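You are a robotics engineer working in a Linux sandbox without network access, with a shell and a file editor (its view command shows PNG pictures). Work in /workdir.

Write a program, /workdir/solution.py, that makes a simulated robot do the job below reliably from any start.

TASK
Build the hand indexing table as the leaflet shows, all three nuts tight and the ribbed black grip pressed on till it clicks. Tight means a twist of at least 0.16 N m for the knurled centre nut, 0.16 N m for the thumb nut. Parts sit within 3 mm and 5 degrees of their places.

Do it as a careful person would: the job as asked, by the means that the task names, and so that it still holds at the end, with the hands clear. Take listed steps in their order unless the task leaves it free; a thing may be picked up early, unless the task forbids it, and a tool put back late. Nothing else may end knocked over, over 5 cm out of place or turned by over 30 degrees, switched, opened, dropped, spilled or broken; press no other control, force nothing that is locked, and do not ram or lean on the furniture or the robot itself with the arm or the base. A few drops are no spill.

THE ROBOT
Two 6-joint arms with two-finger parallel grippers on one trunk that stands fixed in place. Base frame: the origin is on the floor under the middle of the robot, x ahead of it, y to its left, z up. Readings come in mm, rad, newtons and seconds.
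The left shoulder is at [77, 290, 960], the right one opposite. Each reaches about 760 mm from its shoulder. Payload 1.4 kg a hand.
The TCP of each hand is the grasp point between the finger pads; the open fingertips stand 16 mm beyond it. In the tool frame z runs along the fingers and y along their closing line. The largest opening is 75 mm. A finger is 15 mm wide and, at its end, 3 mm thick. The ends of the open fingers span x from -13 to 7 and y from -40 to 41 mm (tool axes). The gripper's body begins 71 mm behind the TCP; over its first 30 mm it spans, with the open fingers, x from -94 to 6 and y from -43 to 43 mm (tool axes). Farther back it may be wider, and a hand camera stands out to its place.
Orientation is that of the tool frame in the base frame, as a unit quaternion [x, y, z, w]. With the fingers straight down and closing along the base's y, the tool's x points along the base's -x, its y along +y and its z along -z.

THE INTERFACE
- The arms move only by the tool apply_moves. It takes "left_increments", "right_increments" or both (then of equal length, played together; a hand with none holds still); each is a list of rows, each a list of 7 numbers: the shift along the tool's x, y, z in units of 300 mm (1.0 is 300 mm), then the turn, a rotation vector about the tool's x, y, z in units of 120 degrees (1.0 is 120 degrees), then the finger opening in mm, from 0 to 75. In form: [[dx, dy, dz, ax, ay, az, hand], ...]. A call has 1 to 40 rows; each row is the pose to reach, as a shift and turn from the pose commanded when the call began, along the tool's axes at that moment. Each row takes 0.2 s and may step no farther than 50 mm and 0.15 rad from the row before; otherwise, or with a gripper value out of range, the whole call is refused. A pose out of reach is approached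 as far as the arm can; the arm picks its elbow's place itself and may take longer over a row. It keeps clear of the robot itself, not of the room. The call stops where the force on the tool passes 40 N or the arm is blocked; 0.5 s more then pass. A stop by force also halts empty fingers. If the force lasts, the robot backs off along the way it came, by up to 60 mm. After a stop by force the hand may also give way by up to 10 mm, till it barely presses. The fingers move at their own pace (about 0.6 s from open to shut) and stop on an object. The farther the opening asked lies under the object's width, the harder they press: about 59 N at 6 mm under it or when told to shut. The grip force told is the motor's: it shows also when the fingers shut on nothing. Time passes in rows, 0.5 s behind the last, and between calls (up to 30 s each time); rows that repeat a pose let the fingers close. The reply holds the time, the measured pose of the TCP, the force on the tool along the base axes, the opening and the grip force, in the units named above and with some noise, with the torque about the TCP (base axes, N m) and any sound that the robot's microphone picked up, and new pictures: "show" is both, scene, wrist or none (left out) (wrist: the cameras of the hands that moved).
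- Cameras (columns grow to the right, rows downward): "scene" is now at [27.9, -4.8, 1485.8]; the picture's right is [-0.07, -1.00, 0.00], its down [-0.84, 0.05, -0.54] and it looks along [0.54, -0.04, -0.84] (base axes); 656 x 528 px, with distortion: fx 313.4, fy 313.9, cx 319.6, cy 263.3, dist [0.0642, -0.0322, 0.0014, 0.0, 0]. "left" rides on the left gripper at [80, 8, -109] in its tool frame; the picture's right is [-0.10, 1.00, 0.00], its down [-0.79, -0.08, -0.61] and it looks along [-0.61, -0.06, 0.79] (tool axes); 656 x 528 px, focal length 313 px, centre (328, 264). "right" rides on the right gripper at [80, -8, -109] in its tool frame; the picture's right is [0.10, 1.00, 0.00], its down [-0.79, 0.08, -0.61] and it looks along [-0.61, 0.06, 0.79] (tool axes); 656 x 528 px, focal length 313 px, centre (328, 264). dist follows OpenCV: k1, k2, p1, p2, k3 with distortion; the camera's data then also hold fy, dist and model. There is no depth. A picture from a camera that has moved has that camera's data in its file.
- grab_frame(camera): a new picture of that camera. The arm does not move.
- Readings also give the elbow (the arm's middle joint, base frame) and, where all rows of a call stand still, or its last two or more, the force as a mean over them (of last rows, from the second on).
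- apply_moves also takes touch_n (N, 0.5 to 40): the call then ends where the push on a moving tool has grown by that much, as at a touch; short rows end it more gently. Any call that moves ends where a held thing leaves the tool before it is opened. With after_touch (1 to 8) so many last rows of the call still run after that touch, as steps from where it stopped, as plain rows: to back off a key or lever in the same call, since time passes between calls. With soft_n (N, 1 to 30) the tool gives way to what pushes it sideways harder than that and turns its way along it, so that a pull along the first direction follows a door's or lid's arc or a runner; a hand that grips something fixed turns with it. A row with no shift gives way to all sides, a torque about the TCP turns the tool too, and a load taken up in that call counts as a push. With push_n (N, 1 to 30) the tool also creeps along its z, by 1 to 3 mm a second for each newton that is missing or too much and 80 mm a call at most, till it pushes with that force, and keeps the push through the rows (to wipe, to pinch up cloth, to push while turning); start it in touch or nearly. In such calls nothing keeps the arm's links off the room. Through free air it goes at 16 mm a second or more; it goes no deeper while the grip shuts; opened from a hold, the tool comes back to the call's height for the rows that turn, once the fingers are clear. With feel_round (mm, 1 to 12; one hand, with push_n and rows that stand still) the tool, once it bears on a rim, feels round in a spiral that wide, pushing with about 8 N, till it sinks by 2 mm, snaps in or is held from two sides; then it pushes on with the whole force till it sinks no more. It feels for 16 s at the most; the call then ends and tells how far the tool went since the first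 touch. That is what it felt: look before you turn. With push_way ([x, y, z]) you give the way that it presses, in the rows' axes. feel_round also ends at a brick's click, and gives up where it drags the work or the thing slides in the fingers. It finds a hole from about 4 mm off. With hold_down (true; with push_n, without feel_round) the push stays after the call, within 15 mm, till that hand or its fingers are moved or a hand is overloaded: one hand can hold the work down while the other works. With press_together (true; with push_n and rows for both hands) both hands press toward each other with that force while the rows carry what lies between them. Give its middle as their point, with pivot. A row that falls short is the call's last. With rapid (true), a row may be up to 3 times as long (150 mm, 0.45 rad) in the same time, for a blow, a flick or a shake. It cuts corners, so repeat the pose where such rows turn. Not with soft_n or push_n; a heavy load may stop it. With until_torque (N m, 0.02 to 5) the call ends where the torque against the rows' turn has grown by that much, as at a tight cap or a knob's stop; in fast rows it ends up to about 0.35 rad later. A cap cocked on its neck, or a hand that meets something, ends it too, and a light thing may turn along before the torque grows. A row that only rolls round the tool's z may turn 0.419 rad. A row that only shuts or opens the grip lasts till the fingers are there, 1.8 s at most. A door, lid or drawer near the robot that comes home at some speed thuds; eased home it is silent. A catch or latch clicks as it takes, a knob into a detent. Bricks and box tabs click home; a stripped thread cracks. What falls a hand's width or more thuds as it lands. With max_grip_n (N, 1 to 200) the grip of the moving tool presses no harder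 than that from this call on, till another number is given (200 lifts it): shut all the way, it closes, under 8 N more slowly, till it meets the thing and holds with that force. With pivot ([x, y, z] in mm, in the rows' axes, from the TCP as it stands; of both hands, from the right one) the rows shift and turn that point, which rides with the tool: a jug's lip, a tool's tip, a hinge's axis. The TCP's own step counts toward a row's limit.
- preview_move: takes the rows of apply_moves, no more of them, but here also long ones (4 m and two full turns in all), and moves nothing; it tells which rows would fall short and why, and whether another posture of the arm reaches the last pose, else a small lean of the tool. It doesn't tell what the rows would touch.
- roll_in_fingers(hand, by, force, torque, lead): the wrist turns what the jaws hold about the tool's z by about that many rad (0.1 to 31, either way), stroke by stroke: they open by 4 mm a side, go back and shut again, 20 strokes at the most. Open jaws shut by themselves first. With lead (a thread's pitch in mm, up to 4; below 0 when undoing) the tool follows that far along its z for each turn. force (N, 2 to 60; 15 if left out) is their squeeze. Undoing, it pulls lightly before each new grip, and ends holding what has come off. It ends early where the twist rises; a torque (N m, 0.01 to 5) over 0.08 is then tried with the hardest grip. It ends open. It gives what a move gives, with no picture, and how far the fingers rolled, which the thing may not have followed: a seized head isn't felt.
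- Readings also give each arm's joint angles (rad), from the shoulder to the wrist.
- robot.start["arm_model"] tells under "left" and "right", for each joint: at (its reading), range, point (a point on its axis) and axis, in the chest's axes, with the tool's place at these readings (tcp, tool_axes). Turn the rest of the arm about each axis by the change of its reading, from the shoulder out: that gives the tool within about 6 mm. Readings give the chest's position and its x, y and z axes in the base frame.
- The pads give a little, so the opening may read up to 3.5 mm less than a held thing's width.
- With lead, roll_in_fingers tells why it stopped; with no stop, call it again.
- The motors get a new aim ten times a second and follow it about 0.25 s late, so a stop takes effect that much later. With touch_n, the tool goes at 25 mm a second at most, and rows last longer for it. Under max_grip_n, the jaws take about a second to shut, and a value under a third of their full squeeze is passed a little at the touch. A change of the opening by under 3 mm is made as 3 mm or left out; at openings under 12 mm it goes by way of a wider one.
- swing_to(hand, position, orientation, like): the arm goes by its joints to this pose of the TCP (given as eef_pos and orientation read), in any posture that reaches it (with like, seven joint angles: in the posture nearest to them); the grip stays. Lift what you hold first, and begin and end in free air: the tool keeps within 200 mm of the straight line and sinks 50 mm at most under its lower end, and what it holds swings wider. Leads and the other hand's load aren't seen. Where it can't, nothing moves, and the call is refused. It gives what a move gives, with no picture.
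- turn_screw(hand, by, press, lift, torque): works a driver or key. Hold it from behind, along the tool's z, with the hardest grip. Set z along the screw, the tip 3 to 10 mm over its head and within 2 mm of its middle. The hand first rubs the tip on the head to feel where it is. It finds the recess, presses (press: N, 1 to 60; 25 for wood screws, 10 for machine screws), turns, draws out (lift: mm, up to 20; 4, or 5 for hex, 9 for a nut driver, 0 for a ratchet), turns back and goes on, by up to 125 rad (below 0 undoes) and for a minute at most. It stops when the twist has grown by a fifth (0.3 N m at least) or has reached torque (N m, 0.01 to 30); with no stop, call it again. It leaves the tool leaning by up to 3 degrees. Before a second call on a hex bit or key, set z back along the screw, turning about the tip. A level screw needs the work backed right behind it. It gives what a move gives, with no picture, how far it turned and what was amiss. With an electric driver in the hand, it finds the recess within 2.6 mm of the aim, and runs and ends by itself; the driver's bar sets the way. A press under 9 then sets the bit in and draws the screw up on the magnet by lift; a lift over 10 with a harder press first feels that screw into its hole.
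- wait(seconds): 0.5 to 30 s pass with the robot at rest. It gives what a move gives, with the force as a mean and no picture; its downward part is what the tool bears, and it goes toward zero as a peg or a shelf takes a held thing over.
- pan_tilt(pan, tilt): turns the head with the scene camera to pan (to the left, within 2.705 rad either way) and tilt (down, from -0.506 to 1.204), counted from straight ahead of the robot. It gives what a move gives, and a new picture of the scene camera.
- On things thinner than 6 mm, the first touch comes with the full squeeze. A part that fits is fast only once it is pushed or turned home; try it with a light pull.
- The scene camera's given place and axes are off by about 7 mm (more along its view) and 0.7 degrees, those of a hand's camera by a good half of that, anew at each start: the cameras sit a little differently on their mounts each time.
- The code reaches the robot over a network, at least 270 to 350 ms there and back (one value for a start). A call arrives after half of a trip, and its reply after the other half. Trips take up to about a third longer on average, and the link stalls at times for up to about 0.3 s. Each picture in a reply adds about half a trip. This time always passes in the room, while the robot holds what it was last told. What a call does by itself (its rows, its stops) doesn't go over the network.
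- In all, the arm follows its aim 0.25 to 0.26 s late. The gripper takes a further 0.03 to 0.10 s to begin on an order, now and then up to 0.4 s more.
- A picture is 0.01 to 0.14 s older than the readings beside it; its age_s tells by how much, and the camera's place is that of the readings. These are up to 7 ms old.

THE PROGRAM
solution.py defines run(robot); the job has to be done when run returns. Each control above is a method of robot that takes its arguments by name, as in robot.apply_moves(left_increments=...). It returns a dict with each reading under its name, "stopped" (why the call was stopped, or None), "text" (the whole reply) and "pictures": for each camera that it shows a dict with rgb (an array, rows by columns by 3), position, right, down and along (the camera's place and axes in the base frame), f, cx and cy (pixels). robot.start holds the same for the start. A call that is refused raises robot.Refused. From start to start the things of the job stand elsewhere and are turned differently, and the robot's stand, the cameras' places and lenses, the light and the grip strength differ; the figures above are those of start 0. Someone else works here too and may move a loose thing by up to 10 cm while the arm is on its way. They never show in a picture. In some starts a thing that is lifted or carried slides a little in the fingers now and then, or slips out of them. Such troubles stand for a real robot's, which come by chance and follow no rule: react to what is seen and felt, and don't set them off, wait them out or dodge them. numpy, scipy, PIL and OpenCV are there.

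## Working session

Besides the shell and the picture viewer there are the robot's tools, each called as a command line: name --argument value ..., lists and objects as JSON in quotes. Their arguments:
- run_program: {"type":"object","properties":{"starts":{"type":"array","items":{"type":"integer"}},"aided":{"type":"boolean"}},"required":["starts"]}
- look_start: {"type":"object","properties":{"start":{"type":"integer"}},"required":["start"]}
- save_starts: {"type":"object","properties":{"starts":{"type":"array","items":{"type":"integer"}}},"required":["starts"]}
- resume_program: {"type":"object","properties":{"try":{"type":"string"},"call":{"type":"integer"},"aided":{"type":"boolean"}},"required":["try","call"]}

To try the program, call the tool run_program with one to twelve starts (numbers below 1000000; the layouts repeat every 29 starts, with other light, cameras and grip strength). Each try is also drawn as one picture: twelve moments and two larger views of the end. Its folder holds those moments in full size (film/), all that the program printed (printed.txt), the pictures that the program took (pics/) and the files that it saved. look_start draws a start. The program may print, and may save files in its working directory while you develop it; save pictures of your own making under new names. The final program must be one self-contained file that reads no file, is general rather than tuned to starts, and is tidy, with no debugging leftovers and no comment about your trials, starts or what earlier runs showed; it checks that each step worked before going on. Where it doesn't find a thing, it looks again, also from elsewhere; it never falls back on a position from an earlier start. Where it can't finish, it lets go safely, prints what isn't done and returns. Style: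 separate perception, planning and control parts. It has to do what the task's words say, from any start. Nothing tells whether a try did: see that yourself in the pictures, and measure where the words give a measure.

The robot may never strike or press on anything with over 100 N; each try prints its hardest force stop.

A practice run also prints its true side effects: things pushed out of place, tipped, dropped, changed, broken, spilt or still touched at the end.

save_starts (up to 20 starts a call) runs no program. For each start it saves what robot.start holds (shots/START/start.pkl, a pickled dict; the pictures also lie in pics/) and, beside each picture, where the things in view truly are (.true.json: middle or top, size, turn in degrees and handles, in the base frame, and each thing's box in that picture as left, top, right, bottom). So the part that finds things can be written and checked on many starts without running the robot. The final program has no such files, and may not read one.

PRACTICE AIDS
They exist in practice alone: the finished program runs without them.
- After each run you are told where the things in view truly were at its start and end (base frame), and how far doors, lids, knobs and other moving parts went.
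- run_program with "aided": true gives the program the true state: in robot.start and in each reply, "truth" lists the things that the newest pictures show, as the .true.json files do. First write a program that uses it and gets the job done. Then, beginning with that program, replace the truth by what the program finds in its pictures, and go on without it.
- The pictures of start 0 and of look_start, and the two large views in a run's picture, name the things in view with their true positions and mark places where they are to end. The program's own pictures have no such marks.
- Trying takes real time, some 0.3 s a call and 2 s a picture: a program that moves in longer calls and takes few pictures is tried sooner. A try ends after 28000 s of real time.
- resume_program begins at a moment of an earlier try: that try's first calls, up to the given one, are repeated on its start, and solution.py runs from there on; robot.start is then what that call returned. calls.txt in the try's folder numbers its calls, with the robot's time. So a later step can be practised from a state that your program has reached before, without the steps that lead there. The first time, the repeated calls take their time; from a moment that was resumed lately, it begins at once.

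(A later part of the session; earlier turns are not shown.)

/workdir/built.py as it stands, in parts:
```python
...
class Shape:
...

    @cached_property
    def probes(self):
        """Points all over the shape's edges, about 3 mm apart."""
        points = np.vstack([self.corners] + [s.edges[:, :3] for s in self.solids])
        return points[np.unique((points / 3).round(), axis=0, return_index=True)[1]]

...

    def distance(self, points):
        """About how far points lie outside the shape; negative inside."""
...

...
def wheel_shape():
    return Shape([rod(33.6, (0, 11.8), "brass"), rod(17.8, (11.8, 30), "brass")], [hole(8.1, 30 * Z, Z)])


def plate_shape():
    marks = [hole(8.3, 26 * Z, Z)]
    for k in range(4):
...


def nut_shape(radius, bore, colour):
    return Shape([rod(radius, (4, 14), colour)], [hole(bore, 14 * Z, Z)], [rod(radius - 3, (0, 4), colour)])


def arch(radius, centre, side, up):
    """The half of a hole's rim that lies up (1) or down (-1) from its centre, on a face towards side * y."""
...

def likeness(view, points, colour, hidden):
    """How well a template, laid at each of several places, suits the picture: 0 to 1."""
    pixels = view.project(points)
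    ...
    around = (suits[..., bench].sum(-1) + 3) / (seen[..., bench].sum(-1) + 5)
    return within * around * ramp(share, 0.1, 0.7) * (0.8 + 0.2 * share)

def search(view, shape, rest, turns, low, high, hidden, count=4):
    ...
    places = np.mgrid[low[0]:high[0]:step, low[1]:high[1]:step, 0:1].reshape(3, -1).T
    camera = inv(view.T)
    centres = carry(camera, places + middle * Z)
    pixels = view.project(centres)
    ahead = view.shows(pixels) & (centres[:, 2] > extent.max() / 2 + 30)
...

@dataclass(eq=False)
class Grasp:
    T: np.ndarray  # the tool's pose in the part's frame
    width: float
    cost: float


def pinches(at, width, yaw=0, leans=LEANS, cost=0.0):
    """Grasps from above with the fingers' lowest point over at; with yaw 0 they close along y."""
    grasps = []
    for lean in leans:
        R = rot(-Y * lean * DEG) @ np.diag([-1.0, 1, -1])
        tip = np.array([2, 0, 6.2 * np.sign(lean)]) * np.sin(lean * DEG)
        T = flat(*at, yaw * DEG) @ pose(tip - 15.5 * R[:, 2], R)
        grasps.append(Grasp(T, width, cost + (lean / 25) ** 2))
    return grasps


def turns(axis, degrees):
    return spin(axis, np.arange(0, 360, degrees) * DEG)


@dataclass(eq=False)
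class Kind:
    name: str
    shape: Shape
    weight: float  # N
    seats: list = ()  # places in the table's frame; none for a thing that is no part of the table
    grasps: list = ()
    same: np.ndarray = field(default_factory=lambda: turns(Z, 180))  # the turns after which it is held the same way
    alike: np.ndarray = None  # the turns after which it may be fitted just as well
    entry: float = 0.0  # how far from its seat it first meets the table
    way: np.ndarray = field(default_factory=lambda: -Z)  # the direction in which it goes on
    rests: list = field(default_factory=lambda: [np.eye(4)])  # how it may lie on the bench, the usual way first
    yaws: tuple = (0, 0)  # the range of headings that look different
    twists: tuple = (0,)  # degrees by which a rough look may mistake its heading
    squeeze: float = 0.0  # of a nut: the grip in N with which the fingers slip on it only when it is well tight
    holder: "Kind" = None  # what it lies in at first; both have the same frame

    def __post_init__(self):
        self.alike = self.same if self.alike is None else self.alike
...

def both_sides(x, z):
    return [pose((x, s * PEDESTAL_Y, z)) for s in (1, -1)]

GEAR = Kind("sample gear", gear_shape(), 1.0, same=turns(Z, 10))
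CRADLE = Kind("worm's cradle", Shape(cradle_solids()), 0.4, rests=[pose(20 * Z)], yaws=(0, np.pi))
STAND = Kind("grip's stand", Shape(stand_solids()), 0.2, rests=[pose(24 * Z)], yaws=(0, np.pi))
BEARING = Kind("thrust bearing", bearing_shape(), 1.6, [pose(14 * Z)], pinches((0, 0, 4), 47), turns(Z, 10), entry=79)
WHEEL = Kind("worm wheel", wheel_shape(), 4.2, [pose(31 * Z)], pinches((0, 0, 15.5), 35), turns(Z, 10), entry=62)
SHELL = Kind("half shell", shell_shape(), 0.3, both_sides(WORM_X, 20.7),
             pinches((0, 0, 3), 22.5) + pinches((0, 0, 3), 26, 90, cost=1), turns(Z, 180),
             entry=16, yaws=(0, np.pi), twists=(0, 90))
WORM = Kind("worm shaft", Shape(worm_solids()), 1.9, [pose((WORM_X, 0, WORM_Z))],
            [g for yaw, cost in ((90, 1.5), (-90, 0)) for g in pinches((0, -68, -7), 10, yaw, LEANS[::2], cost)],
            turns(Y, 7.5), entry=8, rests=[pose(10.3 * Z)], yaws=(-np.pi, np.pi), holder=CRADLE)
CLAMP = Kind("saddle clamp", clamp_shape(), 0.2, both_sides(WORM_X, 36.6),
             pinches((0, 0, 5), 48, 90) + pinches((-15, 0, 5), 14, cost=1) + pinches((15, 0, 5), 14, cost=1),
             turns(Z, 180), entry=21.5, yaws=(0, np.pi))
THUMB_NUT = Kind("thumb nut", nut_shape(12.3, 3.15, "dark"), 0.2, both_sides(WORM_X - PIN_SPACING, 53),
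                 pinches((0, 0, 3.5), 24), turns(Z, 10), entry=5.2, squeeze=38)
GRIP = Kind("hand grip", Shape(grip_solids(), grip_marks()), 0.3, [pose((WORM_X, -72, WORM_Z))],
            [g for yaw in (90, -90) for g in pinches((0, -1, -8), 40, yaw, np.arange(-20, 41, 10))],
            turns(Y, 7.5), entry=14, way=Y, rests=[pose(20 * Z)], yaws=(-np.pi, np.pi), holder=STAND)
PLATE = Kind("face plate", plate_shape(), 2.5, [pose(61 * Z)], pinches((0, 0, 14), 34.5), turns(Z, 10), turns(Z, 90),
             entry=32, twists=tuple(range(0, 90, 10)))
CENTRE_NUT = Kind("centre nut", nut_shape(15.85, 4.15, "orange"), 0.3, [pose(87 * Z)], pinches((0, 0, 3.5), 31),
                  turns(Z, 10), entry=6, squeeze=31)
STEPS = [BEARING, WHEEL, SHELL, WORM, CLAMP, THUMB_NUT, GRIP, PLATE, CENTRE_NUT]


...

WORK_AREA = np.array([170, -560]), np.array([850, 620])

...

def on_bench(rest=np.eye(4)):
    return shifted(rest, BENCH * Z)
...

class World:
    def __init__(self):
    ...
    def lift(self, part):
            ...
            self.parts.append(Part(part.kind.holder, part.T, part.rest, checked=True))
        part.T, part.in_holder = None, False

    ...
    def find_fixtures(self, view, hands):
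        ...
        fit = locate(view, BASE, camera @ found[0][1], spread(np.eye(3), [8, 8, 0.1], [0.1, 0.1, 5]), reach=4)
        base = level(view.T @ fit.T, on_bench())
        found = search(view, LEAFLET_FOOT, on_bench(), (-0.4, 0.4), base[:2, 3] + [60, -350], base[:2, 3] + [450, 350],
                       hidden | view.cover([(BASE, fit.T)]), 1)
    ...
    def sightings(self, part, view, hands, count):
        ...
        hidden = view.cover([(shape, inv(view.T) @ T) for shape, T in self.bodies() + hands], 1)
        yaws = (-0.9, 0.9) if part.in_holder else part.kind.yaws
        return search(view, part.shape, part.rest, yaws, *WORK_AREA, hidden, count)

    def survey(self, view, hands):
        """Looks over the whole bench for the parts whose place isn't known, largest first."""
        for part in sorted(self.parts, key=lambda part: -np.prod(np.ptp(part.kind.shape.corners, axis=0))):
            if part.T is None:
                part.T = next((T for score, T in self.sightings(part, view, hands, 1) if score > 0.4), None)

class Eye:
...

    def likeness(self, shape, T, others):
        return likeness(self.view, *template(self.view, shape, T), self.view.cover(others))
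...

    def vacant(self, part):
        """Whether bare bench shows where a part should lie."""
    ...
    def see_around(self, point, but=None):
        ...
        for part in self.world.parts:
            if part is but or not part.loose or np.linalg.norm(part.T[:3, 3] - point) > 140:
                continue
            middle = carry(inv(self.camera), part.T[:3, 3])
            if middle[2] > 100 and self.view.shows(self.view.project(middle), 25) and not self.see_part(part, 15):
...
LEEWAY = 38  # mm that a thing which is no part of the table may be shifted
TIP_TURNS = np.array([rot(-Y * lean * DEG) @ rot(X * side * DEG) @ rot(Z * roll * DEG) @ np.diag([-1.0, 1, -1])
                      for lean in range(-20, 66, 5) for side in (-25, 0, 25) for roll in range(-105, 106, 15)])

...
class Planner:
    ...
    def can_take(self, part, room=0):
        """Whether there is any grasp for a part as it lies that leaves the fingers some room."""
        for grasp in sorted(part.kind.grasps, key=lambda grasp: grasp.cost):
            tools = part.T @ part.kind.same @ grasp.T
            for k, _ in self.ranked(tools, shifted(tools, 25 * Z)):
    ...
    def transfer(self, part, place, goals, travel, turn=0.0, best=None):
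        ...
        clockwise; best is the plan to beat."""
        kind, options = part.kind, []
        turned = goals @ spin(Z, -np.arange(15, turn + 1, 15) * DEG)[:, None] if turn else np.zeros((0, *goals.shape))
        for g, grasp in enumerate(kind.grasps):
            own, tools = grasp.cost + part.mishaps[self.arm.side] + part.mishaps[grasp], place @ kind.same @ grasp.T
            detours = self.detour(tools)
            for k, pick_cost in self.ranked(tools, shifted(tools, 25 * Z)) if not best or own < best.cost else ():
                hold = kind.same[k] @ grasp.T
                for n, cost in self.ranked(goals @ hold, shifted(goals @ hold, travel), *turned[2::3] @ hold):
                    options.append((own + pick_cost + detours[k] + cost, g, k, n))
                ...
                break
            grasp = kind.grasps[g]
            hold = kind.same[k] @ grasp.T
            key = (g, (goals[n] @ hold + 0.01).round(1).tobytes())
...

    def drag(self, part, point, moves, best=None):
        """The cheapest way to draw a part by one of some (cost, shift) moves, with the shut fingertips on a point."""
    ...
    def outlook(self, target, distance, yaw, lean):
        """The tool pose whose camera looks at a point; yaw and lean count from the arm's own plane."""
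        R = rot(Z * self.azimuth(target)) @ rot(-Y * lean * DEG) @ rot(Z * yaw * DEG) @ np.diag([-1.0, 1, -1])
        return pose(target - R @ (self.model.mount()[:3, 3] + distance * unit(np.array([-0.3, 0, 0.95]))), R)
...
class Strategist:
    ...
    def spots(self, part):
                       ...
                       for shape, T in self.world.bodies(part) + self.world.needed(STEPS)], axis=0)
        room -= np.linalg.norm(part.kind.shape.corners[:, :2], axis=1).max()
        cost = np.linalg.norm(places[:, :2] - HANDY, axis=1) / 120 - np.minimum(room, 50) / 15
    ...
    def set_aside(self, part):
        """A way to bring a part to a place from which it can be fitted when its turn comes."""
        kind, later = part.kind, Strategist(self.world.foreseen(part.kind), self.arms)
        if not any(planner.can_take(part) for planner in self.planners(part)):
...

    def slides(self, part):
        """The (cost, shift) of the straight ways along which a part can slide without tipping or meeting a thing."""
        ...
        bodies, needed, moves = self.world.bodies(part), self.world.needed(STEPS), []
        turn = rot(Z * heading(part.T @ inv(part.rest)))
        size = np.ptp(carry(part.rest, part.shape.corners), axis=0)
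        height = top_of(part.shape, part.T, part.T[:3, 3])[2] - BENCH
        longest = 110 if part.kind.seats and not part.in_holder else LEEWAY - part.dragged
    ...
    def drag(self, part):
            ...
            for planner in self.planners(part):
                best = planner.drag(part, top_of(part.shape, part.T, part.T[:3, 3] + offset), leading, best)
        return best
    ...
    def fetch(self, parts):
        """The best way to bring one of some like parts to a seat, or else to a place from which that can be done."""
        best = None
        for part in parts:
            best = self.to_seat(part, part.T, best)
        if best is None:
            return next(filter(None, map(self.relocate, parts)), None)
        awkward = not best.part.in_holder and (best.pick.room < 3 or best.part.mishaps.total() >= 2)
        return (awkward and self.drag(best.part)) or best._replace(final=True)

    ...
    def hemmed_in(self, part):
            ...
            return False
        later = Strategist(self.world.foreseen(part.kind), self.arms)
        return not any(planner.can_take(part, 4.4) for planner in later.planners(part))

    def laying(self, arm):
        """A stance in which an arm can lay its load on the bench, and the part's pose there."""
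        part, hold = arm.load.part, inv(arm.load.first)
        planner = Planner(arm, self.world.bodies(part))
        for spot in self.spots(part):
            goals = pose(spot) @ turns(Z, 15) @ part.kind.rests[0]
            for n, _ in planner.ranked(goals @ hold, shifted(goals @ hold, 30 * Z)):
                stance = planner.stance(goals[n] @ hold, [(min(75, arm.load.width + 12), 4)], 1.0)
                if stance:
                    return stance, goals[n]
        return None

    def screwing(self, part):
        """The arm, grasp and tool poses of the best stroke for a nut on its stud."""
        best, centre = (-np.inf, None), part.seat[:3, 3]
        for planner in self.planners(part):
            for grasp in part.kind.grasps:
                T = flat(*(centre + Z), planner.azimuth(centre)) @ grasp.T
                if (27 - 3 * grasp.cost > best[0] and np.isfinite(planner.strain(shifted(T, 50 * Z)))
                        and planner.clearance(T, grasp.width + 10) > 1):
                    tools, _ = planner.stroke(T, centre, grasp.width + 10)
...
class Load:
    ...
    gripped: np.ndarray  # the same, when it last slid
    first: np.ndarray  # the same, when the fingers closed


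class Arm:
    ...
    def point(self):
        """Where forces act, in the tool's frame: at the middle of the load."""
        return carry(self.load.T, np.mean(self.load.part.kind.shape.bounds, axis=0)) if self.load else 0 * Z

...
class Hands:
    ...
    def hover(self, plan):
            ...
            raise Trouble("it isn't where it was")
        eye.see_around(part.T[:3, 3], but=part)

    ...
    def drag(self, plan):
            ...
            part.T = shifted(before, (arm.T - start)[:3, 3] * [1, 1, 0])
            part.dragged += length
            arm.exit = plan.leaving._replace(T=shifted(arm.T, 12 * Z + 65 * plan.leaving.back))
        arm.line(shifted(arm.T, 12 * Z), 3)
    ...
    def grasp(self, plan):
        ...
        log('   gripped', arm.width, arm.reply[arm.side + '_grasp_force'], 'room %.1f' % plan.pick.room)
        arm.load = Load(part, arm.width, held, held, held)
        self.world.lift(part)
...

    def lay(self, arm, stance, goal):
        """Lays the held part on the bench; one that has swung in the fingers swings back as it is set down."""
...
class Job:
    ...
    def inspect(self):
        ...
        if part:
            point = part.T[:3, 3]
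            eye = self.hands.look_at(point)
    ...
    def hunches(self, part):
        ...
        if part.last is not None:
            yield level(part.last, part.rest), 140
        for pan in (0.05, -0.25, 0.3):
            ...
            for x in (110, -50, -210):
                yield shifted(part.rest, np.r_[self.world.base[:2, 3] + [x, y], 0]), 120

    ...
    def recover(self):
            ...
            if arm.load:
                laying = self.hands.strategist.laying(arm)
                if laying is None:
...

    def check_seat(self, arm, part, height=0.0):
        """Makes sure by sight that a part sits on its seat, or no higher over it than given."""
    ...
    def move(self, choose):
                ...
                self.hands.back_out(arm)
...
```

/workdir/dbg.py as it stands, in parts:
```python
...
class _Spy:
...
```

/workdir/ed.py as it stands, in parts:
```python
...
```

View /workdir/m.png

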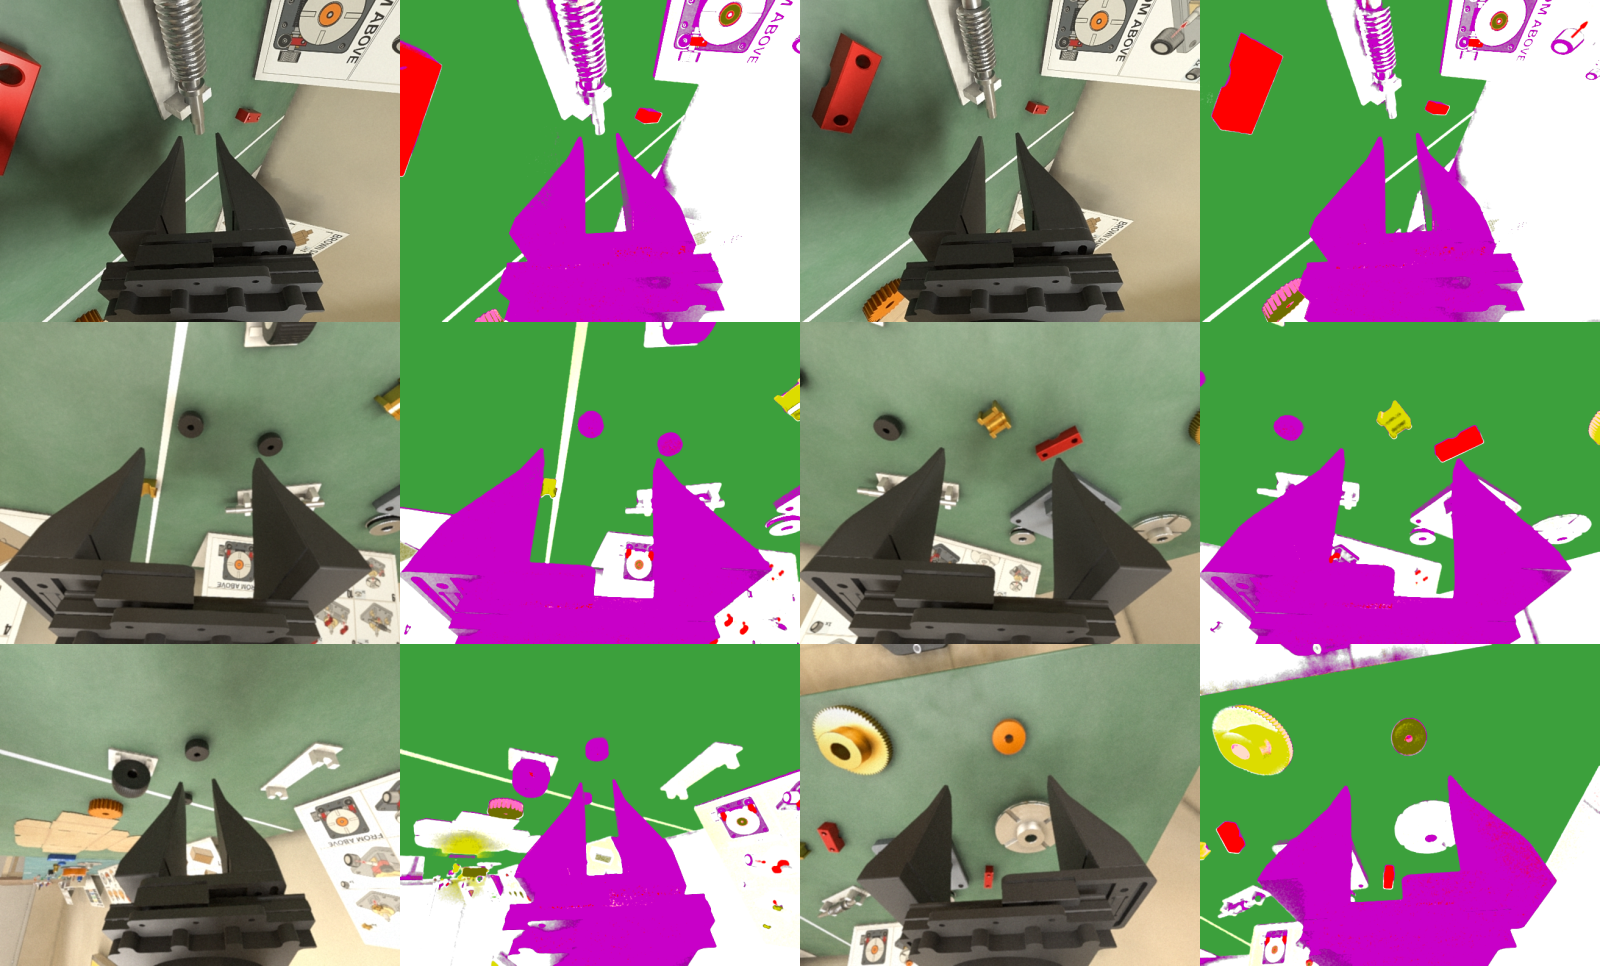

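```bash
cd /workdir && python3 - <<'E'
from ed import edit
edit('b',('def nut_shape','def arch'),'''def nut_shape(radius, collar, bore, colour):
    return Shape([rod(radius, (4, 14), colour), rod(collar, (0, 4), colour)],
                 [hole(bore, 14 * Z, Z), hole(bore, 0 * Z, -Z)])


''',
'''[hole(8.1, 30 * Z, Z)])''','''[hole(8.1, 30 * Z, Z), hole(8.1, 0 * Z, -Z)])''',
'marks = [hole(8.3, 26 * Z, Z)]','marks = [hole(8.3, 26 * Z, Z), hole(8.3, 0 * Z, -Z)]')
edit('a','''    def distance(self''','''    @cached_property
    def middle(self):
        return np.mean(self.bounds, axis=0)

    def distance(self''')
edit('c','def likeness(view, points, colour, hidden):\n    """How well a template, laid at each of several places, suits the picture: 0 to 1."""',
'def likeness(view, points, colour, hidden, enough=0.7):\n    """How well a template, laid at each of several places, suits the picture: 0 to 1. It counts less where not\n    enough of it is in view."""','ramp(share, 0.1, 0.7)','ramp(share, 0.1, enough)')
edit('d',('def pinches','def both_sides'),'''def leaning(lean):
    """The hand's orientation with the fingers down and leaning by so many degrees towards x, the camera behind."""
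    return rot(-Y * lean * DEG) @ np.diag([-1.0, 1, -1])


def pinches(at, width, yaw=0, leans=LEANS, cost=0.0):
    """Grasps from above with the fingers' lowest point over at; with yaw 0 they close along y."""
    grasps = []
    for lean in leans:
        R, tip = leaning(lean), np.array([2, 0, 6.2 * np.sign(lean)]) * np.sin(lean * DEG)
        grasps.append(Grasp(flat(*at, yaw * DEG) @ pose(tip - 15.5 * R[:, 2], R), width, cost + (lean / 25) ** 2))
    return grasps


def turns(axis, degrees):
    return spin(axis, np.arange(0, 360, degrees) * DEG)


def set_down(shape, R):
    """The pose in which a shape that is turned by R touches the bench, with its middle over the origin."""
    return pose([*-(R @ shape.middle)[:2], BENCH - (shape.corners @ R[2]).min()], R)


class Rest:
    """A way in which a part may lie on the bench: with a direction of its own pointing down."""

    def __init__(self, kind, down):
        self.kind, self.down = kind, down
        axis = X if down[2] else np.cross(down, -Z)
        R = rot(axis * np.arccos(-down[2]))
        self.T = pose((set_down(kind.shape, R)[2, 3] + kind.underside) * Z, R)
        self.same, self.alike = (some[some[:, :3, :3] @ down @ down > 0.999] for some in (kind.same, kind.alike))
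        self.yaws = (0, 2 * np.pi / len(self.same) if len(self.same) <= 2 else 0)  # headings that look different

    @cached_property
    def grasps(self):
        """Plain grasps from above."""
        corners = carry(self.T, self.kind.shape.corners)
        at, size = [*carry(self.T, self.kind.shape.middle)[:2], BENCH + 3], np.ptp(corners, axis=0)
        return [Grasp(inv(self.T) @ grasp.T, width, grasp.cost) for yaw, width in ((0, size[1]), (90, size[0]))
                for grasp in pinches(at, width, yaw) if width < 55]

    @cached_property
    def tippings(self):
        """Grasps in which the part can be tipped by a right angle towards its usual rest, with its pose after it."""
        shape, down, found = self.kind.shape, self.down, []
        others = [rest.down for rest in self.kind.rests[:2] if abs(rest.down @ down) < 0.01]
        for new_down in others[:1]:
            reaches = [n * min(((shape.corners - shape.middle) @ n).max() - 6.9, 5) for n in (down, new_down)]
            for before, after in ((-38, 46), (46, -38)):
                z = np.cos(before * DEG) * down + np.sin(abs(before) * DEG) * new_down
                x = np.sign(before) * unit(down - z * (z @ down))
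                R = np.c_[x, np.cross(z, x), z]
                grasp = Grasp(pose(shape.middle + sum(reaches) - 15.5 * z, R), np.ptp(shape.corners @ R[:, 1]), 0)
                found.append((grasp, set_down(shape, leaning(after) @ R.T)))
        return found


@dataclass(eq=False)
class Kind:
    name: str
    shape: Shape
    weight: float  # N
    seats: list = ()  # places in the table's frame; none for a thing that is no part of the table
    grasps: list = ()
    same: np.ndarray = field(default_factory=lambda: turns(Z, 180))  # the turns after which it is held the same way
    alike: np.ndarray = None  # the turns after which it may be fitted just as well
    entry: float = 0.0  # how far from its seat it first meets the table
    way: np.ndarray = field(default_factory=lambda: -Z)  # the direction in which it goes on
    falls: tuple = ()  # the directions that may point down after a fall; first one at right angles to -z
    underside: float = 0.0  # how far it reaches below its shape
    twists: tuple = (0,)  # degrees by which a rough look may mistake its heading
    squeeze: float = 0.0  # of a nut: the grip in N with which the fingers slip on it only when it is well tight
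    holder: "Kind" = None  # what it lies in at first; both have the same frame

    def __post_init__(self):
        self.alike = self.same if self.alike is None else self.alike
        self.rests = [Rest(self, down) for down in (-Z, *self.falls)]
        if self.holder:
            self.nested = Shape(self.shape.solids + self.holder.shape.solids, self.shape.marks)


''',
('GEAR = Kind','STEPS = '),'''GEAR = Kind("sample gear", gear_shape(), 1.0, same=turns(Z, 10))
CRADLE = Kind("worm's cradle", Shape(cradle_solids()), 0.4, underside=3.3)
STAND = Kind("grip's stand", Shape(stand_solids()), 0.2, underside=3)
BEARING = Kind("thrust bearing", bearing_shape(), 1.6, [pose(14 * Z)], pinches((0, 0, 4), 47), turns(Z, 10),
               entry=79, falls=(X,))
WHEEL = Kind("worm wheel", wheel_shape(), 4.2, [pose(31 * Z)], pinches((0, 0, 15.5), 35), turns(Z, 10),
             entry=62, falls=(Z,))
SHELL = Kind("half shell", shell_shape(), 0.3, both_sides(WORM_X, 20.7),
             pinches((0, 0, 3), 22.5) + pinches((0, 0, 3), 26, 90, cost=1), entry=16, falls=(X, Y, Z), twists=(0, 90))
WORM = Kind("worm shaft", Shape(worm_solids()), 1.9, [pose((WORM_X, 0, WORM_Z))],
            [g for yaw, cost in ((90, 1.5), (-90, 0)) for g in pinches((0, -68, -7), 10, yaw, LEANS[::2], cost)],
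            turns(Y, 7.5), entry=8, underside=-0.4, holder=CRADLE)
CLAMP = Kind("saddle clamp", clamp_shape(), 0.2, both_sides(WORM_X, 36.6),
             pinches((0, 0, 5), 48, 90) + pinches((-15, 0, 5), 14, cost=1) + pinches((15, 0, 5), 14, cost=1),
             entry=21.5, falls=(Y, Z))
THUMB_NUT = Kind("thumb nut", nut_shape(12.3, 7, 3.15, "dark"), 0.2, both_sides(WORM_X - PIN_SPACING, 53),
                 pinches((0, 0, 3.5), 24), turns(Z, 10), entry=5.2, falls=(X, Z), squeeze=38)
GRIP = Kind("hand grip", Shape(grip_solids(), grip_marks()), 0.3, [pose((WORM_X, -72, WORM_Z))],
            [g for yaw in (90, -90) for g in pinches((0, -1, -8), 40, yaw, np.arange(-20, 41, 10))],
            turns(Y, 7.5), entry=14, way=Y, falls=(Y, -Y), holder=STAND)
PLATE = Kind("face plate", plate_shape(), 2.5, [pose(61 * Z)], pinches((0, 0, 14), 34.5), turns(Z, 10), turns(Z, 90),
             entry=32, falls=(Z,), twists=tuple(range(0, 90, 10)))
CENTRE_NUT = Kind("centre nut", nut_shape(15.85, 9, 4.15, "orange"), 0.3, [pose(87 * Z)], pinches((0, 0, 3.5), 31),
                  turns(Z, 10), entry=6, falls=(X, Z), squeeze=31)
''')
edit('f',('def on_bench','class World'),'''@dataclass(eq=False)
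class Part:
    kind: Kind
    T: np.ndarray = None  # None while it is in a hand or its place isn't known
    rest: Rest = None  # None unless it lies on the bench
    in_holder: bool = False
    checked: bool = False  # whether a hand's camera has seen it where it is
    sought: bool = False  # whether it has been looked for before the building began
    handled: bool = False  # whether it may have fallen over
    last: np.ndarray = None  # where it was before it was lost
    seat: np.ndarray = None  # the pose on the table that it has been brought to
    fitted: bool = False
    dragged: float = 0.0  # mm in all
    mishaps: Counter = field(default_factory=Counter)  # costs for the arms and grasps that didn't work with it

    def lose(self, last):
        self.T, self.last, self.seat, self.checked, self.fitted = None, last, None, False, False
        self.rest = (self.kind.holder if self.in_holder else self.kind).rests[0]

    @property
    def shape(self):
        return self.kind.nested if self.in_holder else self.kind.shape

    @property
    def middle(self):
        return carry(self.T, self.kind.shape.middle)

    @property
    def loose(self):
        return self.T is not None and self.seat is None

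    @property
    def overturned(self):
        return self.rest in self.kind.rests[1:]

    def holds(self):
        """The grasps that suit how it lies, and the turns of the part after which they suit as well."""
        return (self.rest.grasps, self.rest.same) if self.overturned else (self.kind.grasps, self.kind.same)


''',
'part.T, part.in_holder = None, False','part.T, part.in_holder, part.handled = None, False, True',
'''        camera = inv(view.T)
        hidden = view.cover([(shape, camera @ T) for shape, T in hands])
        found = search(view, BASE, on_bench(),''','''        camera, on_bench = inv(view.T), pose(BENCH * Z)
        hidden = view.cover([(shape, camera @ T) for shape, T in hands])
        found = search(view, BASE, on_bench,''',
'base = level(view.T @ fit.T, on_bench())','base = level(view.T @ fit.T, on_bench)',
'LEAFLET_FOOT, on_bench(),','LEAFLET_FOOT, on_bench,','level(view.T @ fit.T, on_bench())','level(view.T @ fit.T, on_bench)',
'''else part.kind.yaws
        return search(view, part.shape, part.rest, yaws''','''else part.rest.yaws
        return search(view, part.shape, part.rest.T, yaws''',
'''the parts whose place isn't known, largest first."""
        for part in sorted(self.parts, key=lambda part: -np.prod(np.ptp(part.kind.shape.corners, axis=0))):
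            if part.T is None:
                part.T = next''','''the table's parts, largest first, and then for other things."""
        for part in sorted(self.parts, key=lambda p: -np.prod(np.ptp(p.kind.shape.corners, axis=0)) * bool(p.kind.seats)):
            if part.T is None:
                part.T = next''',
('    def likeness(self','    def vacant'),'''    def match(self, part, rest, radius):
        """The best Match for a part that lies in a given way within a radius of where it was."""
        others = [body for body in self.others(part) if not (part.in_holder and body[0] is part.kind.holder.shape)]
        hidden, centre, best = self.view.cover(others), part.middle[:2], Match(0, rest, None, None)
        yaws = heading(part.T) + np.array([-0.7, 0.7]) if part.in_holder else rest.yaws
        found = search(self.view, part.shape, rest.T, yaws, centre - radius, centre + radius, hidden, 2)
        for rough in [level(part.T, rest.T)] * (rest is part.rest) + [T for score, T in found if score > 0.35]:
            for twist in part.kind.twists:
                turned = spin(Z, twist * DEG, carry(rough, part.kind.shape.middle)) @ rough
                expected = self.expect(turned, [5, 5, 0.2], [0.3, 0.3, 15], 0.006)
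                fit = locate(self.view, part.shape, *expected[:2], others)
                if fit.count > 40 and fit.support > 0.25:
                    in_view = 0.3 if fit.count > 300 and fit.support > 0.4 else 0.7
                    quality = fit.support * likeness(self.view, *template(self.view, part.shape, fit.T), hidden, in_view)
                    best = max(best, Match(quality, rest, expected, fit), key=lambda match: match.quality)
        return best

    def see_part(self, part, radius):
        """Finds a loose part within a radius of where it was; tells whether it did. Of the ways in which it may lie,
        that one counts which explains most edges."""
        if part.rest is None:
            seen = self.see_near(part, part.T)
            part.T = part.T if seen is None else seen
            return seen is not None
        rests = part.kind.rests if part.handled and not part.in_holder else [part.rest]
        matches = [match for match in (self.match(part, rest, radius) for rest in rests) if match.quality > 0.15]
        if not matches:
            return False
        log('   rests', [(m.rest.down.astype(int).tolist(), round(float(m.quality), 2), round(float(m.fit.support), 2), m.fit.count) for m in matches]) if len(rests) > 1 else 0
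        match = max(matches, key=lambda m: m.quality * (m.fit.support - 0.25) * m.fit.count)
        self.model.learn(match.expected, match.fit)
        seen = level(self.camera @ match.fit.T, match.rest.T)
        part.T = seen if part.in_holder else nearest(seen @ match.rest.alike, part.T)
        part.rest, part.checked = match.rest, True
        return True

''',
'WORK_AREA = ','Match = namedtuple("Match", "quality rest expected fit")\nWORK_AREA = ',
'np.linalg.norm(part.T[:3, 3] - point) > 140','np.linalg.norm(part.middle - point) > 140',
'carry(inv(self.camera), part.T[:3, 3])','carry(inv(self.camera), part.middle)')
edit('g',
'''rot(-Y * lean * DEG) @ rot(X * side * DEG) @ rot(Z * roll * DEG) @ np.diag([-1.0, 1, -1])
''','''leaning(lean) @ rot(X * side * DEG) @ rot(Z * roll * DEG)
''',
'rot(-Y * lean * DEG) @ rot(Z * yaw * DEG) @ np.diag([-1.0, 1, -1])','leaning(lean) @ rot(-Z * yaw * DEG)',
'''        for grasp in sorted(part.kind.grasps, key=lambda grasp: grasp.cost):
            tools = part.T @ part.kind.same @ grasp.T''','''        grasps, same = part.holds()
        for grasp in sorted(grasps, key=lambda grasp: grasp.cost):
            tools = part.T @ same @ grasp.T''',
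'kind, options = part.kind, []','kind, (grasps, same), options = part.kind, part.holds(), []',
'enumerate(kind.grasps)','enumerate(grasps)','place @ kind.same @ grasp.T','place @ same @ grasp.T',
'''                hold = kind.same[k] @ grasp.T
                for n''','''                hold = same[k] @ grasp.T
                for n''',
'''            grasp = kind.grasps[g]
            hold = kind.same[k] @ grasp.T''','''            grasp, hold = grasps[g], same[k] @ grasps[g].T''',
'''    def drag(self, part, point''','''    def tip(self, part, spot, best=None):
        """The cheapest way to take an overturned part and to set it down on a spot tipped by a right angle."""
        for grasp, tipped in part.rest.tippings:
            tools, goals = part.T @ part.rest.same @ grasp.T, pose(spot * [1, 1, 0]) @ turns(Z, 10) @ tipped
            detours, own = self.detour(tools), part.mishaps[self.arm.side] + part.mishaps[grasp]
            picks = sorted((cost + detours[k], k) for k, cost in self.ranked(tools, shifted(tools, 25 * Z)))
            picks = ((cost, self.pick_stance(part.kind, part.T, grasp, tools[k])) for cost, k in picks)
            places = ((cost, self.place_stance(part.kind, goals[n], grasp, goals[n] @ grasp.T, 30 * Z, ()), goals[n])
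                      for n, cost in self.ranked(goals @ grasp.T, shifted(goals @ grasp.T, 30 * Z)))
            pick = next((pick for pick in picks if pick[1] and pick[1].room > 3), None)
            place = pick and next((place for place in places if place[1]), None)
            if place and (not best or own + pick[0] + place[0] < best.cost):
                best = Transfer(own + pick[0] + place[0], part, self.arm, pick[1], grasp, *place[1:])
        return best

    def drag(self, part, point''',
'np.linalg.norm(part.kind.shape.corners[:, :2], axis=1).max()','np.linalg.norm(part.kind.shape.corners - part.kind.shape.middle, axis=1).max()',
('        kind, later = part.kind, Strategist','    def slides'),'''        later = Strategist(self.world.foreseen(part.kind), self.arms)
        if not any(planner.can_take(part) for planner in self.planners(part)):
            return None
        rest = part.rest if part.overturned else part.kind.rests[0]
        for spot in islice(self.spots(part), 4):
            stops = [flat(*spot[:2], 0, yaw) @ rest.T for yaw in np.arange(0, rest.yaws[1] + 0.1, 0.52)]
            goals = [stop @ part.holds()[1] for stop in stops if part.overturned or later.to_seat(part, stop)]
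            plan = goals and self.transfer(part, part.T, np.vstack(goals), 30 * Z)
            if plan:
                return plan
        return None

    def set_upright(self, part):
        """A way to tip an overturned part towards its usual rest, or else to bring it where that can be done."""
        best = None
        for spot in islice(self.spots(part), 4):
            for planner in self.planners(part):
                best = planner.tip(part, spot, best)
            if best:
                return best
        return self.relocate(part) if part.rest.tippings else None

''',
'heading(part.T @ inv(part.rest))','heading(part.T @ inv(part.rest.T))','carry(part.rest, part.shape.corners)','carry(part.rest.T, part.shape.corners)',
'top_of(part.shape, part.T, part.T[:3, 3])[2]','top_of(part.shape, part.T, part.middle)[2]',
'top_of(part.shape, part.T, part.T[:3, 3] + offset)','top_of(part.shape, part.T, part.middle + offset)',
'''        best = None
        for part in parts:
            best = self.to_seat(part, part.T, best)
        if best is None:
            return next(filter(None, map(self.relocate, parts)), None)
''','''        best = None
        for part in parts:
            best = best if part.overturned else self.to_seat(part, part.T, best)
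        if best is None:
            detours = (self.set_upright(part) if part.overturned else self.relocate(part) for part in parts)
            return next(filter(None, detours), None)
''',
('    def laying(','    def screwing'),'''    def laying(self, arm):
        """A stance in which an arm can lay its load on the bench."""
        part, hold = arm.load.part, inv(arm.load.first)
        planner = Planner(arm, self.world.bodies(part))
        lying = level(arm.load.taken_from, (part.rest if part.overturned else part.kind.rests[0]).T)
        for spot in self.spots(part):
            tools = pose(spot * [1, 1, 0]) @ turns(Z, 15) @ set_down(part.kind.shape, lying[:3, :3]) @ hold
            for n, _ in planner.ranked(tools, shifted(tools, 30 * Z)):
                stance = planner.stance(tools[n], [(min(75, arm.load.width + 12), 4)], 1.0)
                if stance:
                    return stance
        return None

''',
'''        lying = level(arm.load.taken_from, (part.rest if part.overturned else part.kind.rests[0]).T)
''','',
'set_down(part.kind.shape, lying[:3, :3])','set_down(part.kind.shape, arm.load.lay)')
edit('h','''    first: np.ndarray  # the same, when the fingers closed
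''','''    first: np.ndarray  # the same, when the fingers closed
    lay: np.ndarray  # its orientation in the room at that time
''','np.mean(self.load.part.kind.shape.bounds, axis=0)','self.load.part.kind.shape.middle')
edit('i','Load(part, arm.width, held, held, held)','Load(part, arm.width, held, held, held, part.T[:3, :3])',
'eye.see_around(part.T[:3, 3], but=part)','eye.see_around(part.middle, but=part)',
'            part.dragged += length\n','            part.dragged, part.handled = part.dragged + length, True\n',
('    def lay(',''),'''    def lay(self, arm, stance):
        """Lays the held part on the bench; one that has swung in the fingers swings back as it is set down."""
        def droop(T):
            return BENCH - carry(stance.T @ T, part.kind.shape.corners)[:, 2].min()

        part, load = arm.load.part, arm.load
        self.look(arm).see_load()
        self.travel(arm, shifted(stance.T, (28 + max(0, droop(load.T))) * Z))
        self.look(arm).see_load()
        arm.exit = stance._replace(T=arm.T, back=Z)
        held = load.T if droop(load.T) < 6 else load.first
        arm.line(shifted(stance.T, (droop(held) - 2.5) * Z), 4)
        part.lose(arm.T @ held)
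        self.release(arm, stance, level(part.last, part.rest.T))
        if not self.look(arm).see_part(part, 40):
            part.lose(part.last)
''')
edit('j','point = part.T[:3, 3]','point = part.middle','level(part.last, part.rest)','level(part.last, part.rest.T)','shifted(part.rest, np','shifted(part.rest.T, np',
('                laying = self.hands','    def check_seat'),'''                stance = self.hands.strategist.laying(arm)
                if stance is None:
                    raise Trouble("there is no place to lay it down")
                self.hands.lay(arm, stance)

''','self.hands.lay(arm, plan.place, plan.goal)','self.hands.lay(arm, plan.place)')
s=open('dbg.py').read()
s=s.replace("if n.startswith('see_')]","if n.startswith('see_') and n!='see_around']")
s=s.replace('''            if isinstance(o,Grasp):
                for k in STEPS:
                    if o in k.grasps: return ('g',k.name,k.grasps.index(o))
''','''            if isinstance(o,Rest): return ('s',o.kind.name,o.kind.rests.index(o))
''').replace("k.grasps[p[2]] if p[0]=='g'","k.rests[p[2]] if p[0]=='s' else None if p[0]=='g'")
open('dbg.py','w').write(s)
s=open('lw.py').read().replace("on_bench(pose(np.r_[W.base[:2,3]+[-100,-461],0]))","pose(np.r_[W.base[:2,3]+[-100,-461],BENCH])");open('lw.py','w').write(s)
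s=open('sim.py').read().replace("p.rest=on_bench(p.kind.rests[0])","p.rest=max(p.kind.rests,key=lambda r:max(-(p.T@p.kind.same)[:,2,:3]@r.down));p.T=level(nearest(p.T@p.kind.same,level(p.T,p.rest.T)),p.rest.T) if p.overturned else p.T");open('sim.py','w').write(s)
E
export OMP_NUM_THREADS=1 OPENBLAS_NUM_THREADS=1
cat > t3.py <<'E'
from lw import *
rng=np.random.default_rng(1)
def settle_(p,T):
    r,s=max(((r,s) for r in p.kind.rests for s in p.kind.same),key=lambda e:-(T@e[1])[2,:3]@e[0].down);p.rest=r;p.T=level(T@s,r.T)
for kind in (BEARING,SHELL,CLAMP,THUMB_NUT,GRIP,CENTRE_NUT):
  for r in kind.rests[1:]:
    for rep in range(2):
        i=int(rng.integers(29));W,arms=world(i);W=W.foreseen(kind);S=Strategist(W,arms);p=[p for p in W.parts if p.kind is kind][0]
        xy=p.T[:2,3];W.lift(p);p.rest=r;p.T=flat(*xy,0,rng.uniform(0,6.28))@r.T;out=[];t=time.time()
        for _ in range(6):
            plan=S.fetch([p])
            if not plan: out.append('NOWAY');break
            if isinstance(plan,Drag): p.T=shifted(p.T,plan.by);out.append('drag');continue
            if plan.final: out.append('seat');break
            settle_(p,plan.goal);out.append(f'{plan.arm.side[0]}{lean(plan.pick.T)}>{lean(plan.place.T)}:{p.rest.down.astype(int)} c{plan.cost:.1f}')
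        print(kind.name,r.down.astype(int),i,xy.round(),*out,'%.0fs'%(time.time()-t),flush=True)
E
timeout 550 python3 t3.py
```

```text
thrust bearing [1 0 0] 13 [265. 181.] l0>0:[1 0 0] c1.4 l46>38:[ 0  0 -1] c1.4 seat 2s
thrust bearing [1 0 0] 14 [283. 230.] l38>46:[ 0  0 -1] c1.2 seat 1s
half shell [1 0 0] 23 [470. 110.] l46>38:[ 0  0 -1] c1.4 seat 0s
half shell [1 0 0] 27 [406.  34.] l46>38:[ 0  0 -1] c1.2 seat 1s
half shell [0 1 0] 7 [ 292. -230.] l35>35:[0 1 0] c3.9 l0>0:[0 1 0] c1.1 l0>0:[0 1 0] c1.1 l0>0:[0 1 0] c1.1 l0>0:[0 1 0] c1.1 l0>0:[0 1 0] c1.1 2s
half shell [0 1 0] 24 [ 511. -191.] r38>46:[ 0  0 -1] c1.6 seat 0s
half shell [0 0 1] 2 [593.  33.] l30>30:[0 0 1] c2.9 l0>0:[0 0 1] c1.1 l0>0:[0 0 1] c1.1 l0>0:[0 0 1] c1.1 l0>0:[0 0 1] c1.1 l0>0:[0 0 1] c1.1 2s
half shell [0 0 1] 0 [614. 158.] l46>38:[1 0 0] c1.7 r0>0:[1 0 0] c1.2 r0>0:[1 0 0] c1.2 r0>0:[1 0 0] c1.2 r0>0:[1 0 0] c1.2 r0>0:[1 0 0] c1.2 1s
saddle clamp [0 1 0] 23 [446.   9.] r30>30:[0 1 0] c2.9 l46>38:[ 0  0 -1] c1.9 seat 2s
saddle clamp [0 1 0] 9 [285. -87.] r0>0:[0 1 0] c1.2 l46>38:[ 0  0 -1] c1.6 seat 1s
saddle clamp [0 0 1] 3 [351. 245.] l46>38:[0 1 0] c1.6 r46>38:[ 0  0 -1] c1.4 seat 1s
saddle clamp [0 0 1] 13 [287.  21.] r0>0:[0 0 1] c1.1 r0>0:[0 0 1] c1.1 r0>0:[0 0 1] c1.1 r0>0:[0 0 1] c1.1 r0>0:[0 0 1] c1.1 r0>0:[0 0 1] c1.1 2s
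thumb nut [1 0 0] 26 [419. 100.] NOWAY 0s
thumb nut [1 0 0] 5 [ 277. -192.] r46>38:[ 0  0 -1] c1.6 seat 3s
thumb nut [0 0 1] 1 [ 312. -367.] r38>46:[1 0 0] c1.3 r0>0:[1 0 0] c1.1 r0>0:[1 0 0] c1.1 r0>0:[1 0 0] c1.1 r0>0:[1 0 0] c1.1 r0>0:[1 0 0] c1.1 2s
thumb nut [0 0 1] 8 [ 365. -299.] r38>46:[1 0 0] c1.2 r5>5:[1 0 0] c1.2 r5>5:[1 0 0] c1.2 r5>5:[1 0 0] c1.2 r5>5:[1 0 0] c1.2 r5>5:[1 0 0] c1.2 2s
hand grip [0 1 0] 21 [ 592. -182.] r46>38:[ 0  0 -1] c1.3 seat 1s
hand grip [0 1 0] 27 [ 424. -312.] r38>46:[ 0  0 -1] c1.4 seat 1s
hand grip [ 0 -1  0] 26 [382. -32.] r38>46:[ 0  0 -1] c1.3 seat 1s
hand grip [ 0 -1  0] 8 [ 407. -218.] r38>46:[ 0  0 -1] c1.3 seat 1s
centre nut [1 0 0] 12 [579. 286.] l15>15:[1 0 0] c1.7 r5>5:[1 0 0] c1.2 r38>46:[ 0  0 -1] c1.4 seat 3s
centre nut [1 0 0] 14 [451. 130.] l30>30:[1 0 0] c2.6 r46>38:[ 0  0 -1] c1.4 seat 3s
centre nut [0 0 1] 13 [571.  73.] r46>38:[1 0 0] c1.4 r38>46:[ 0  0 -1] c1.3 seat 3s
centre nut [0 0 1] 22 [494. 232.] l46>38:[1 0 0] c1.3 r5>5:[1 0 0] c1.2 r5>5:[1 0 0] c1.3 r5>5:[1 0 0] c1.3 r5>5:[1 0 0] c1.3 r5>5:[1 0 0] c1.3 1s
```

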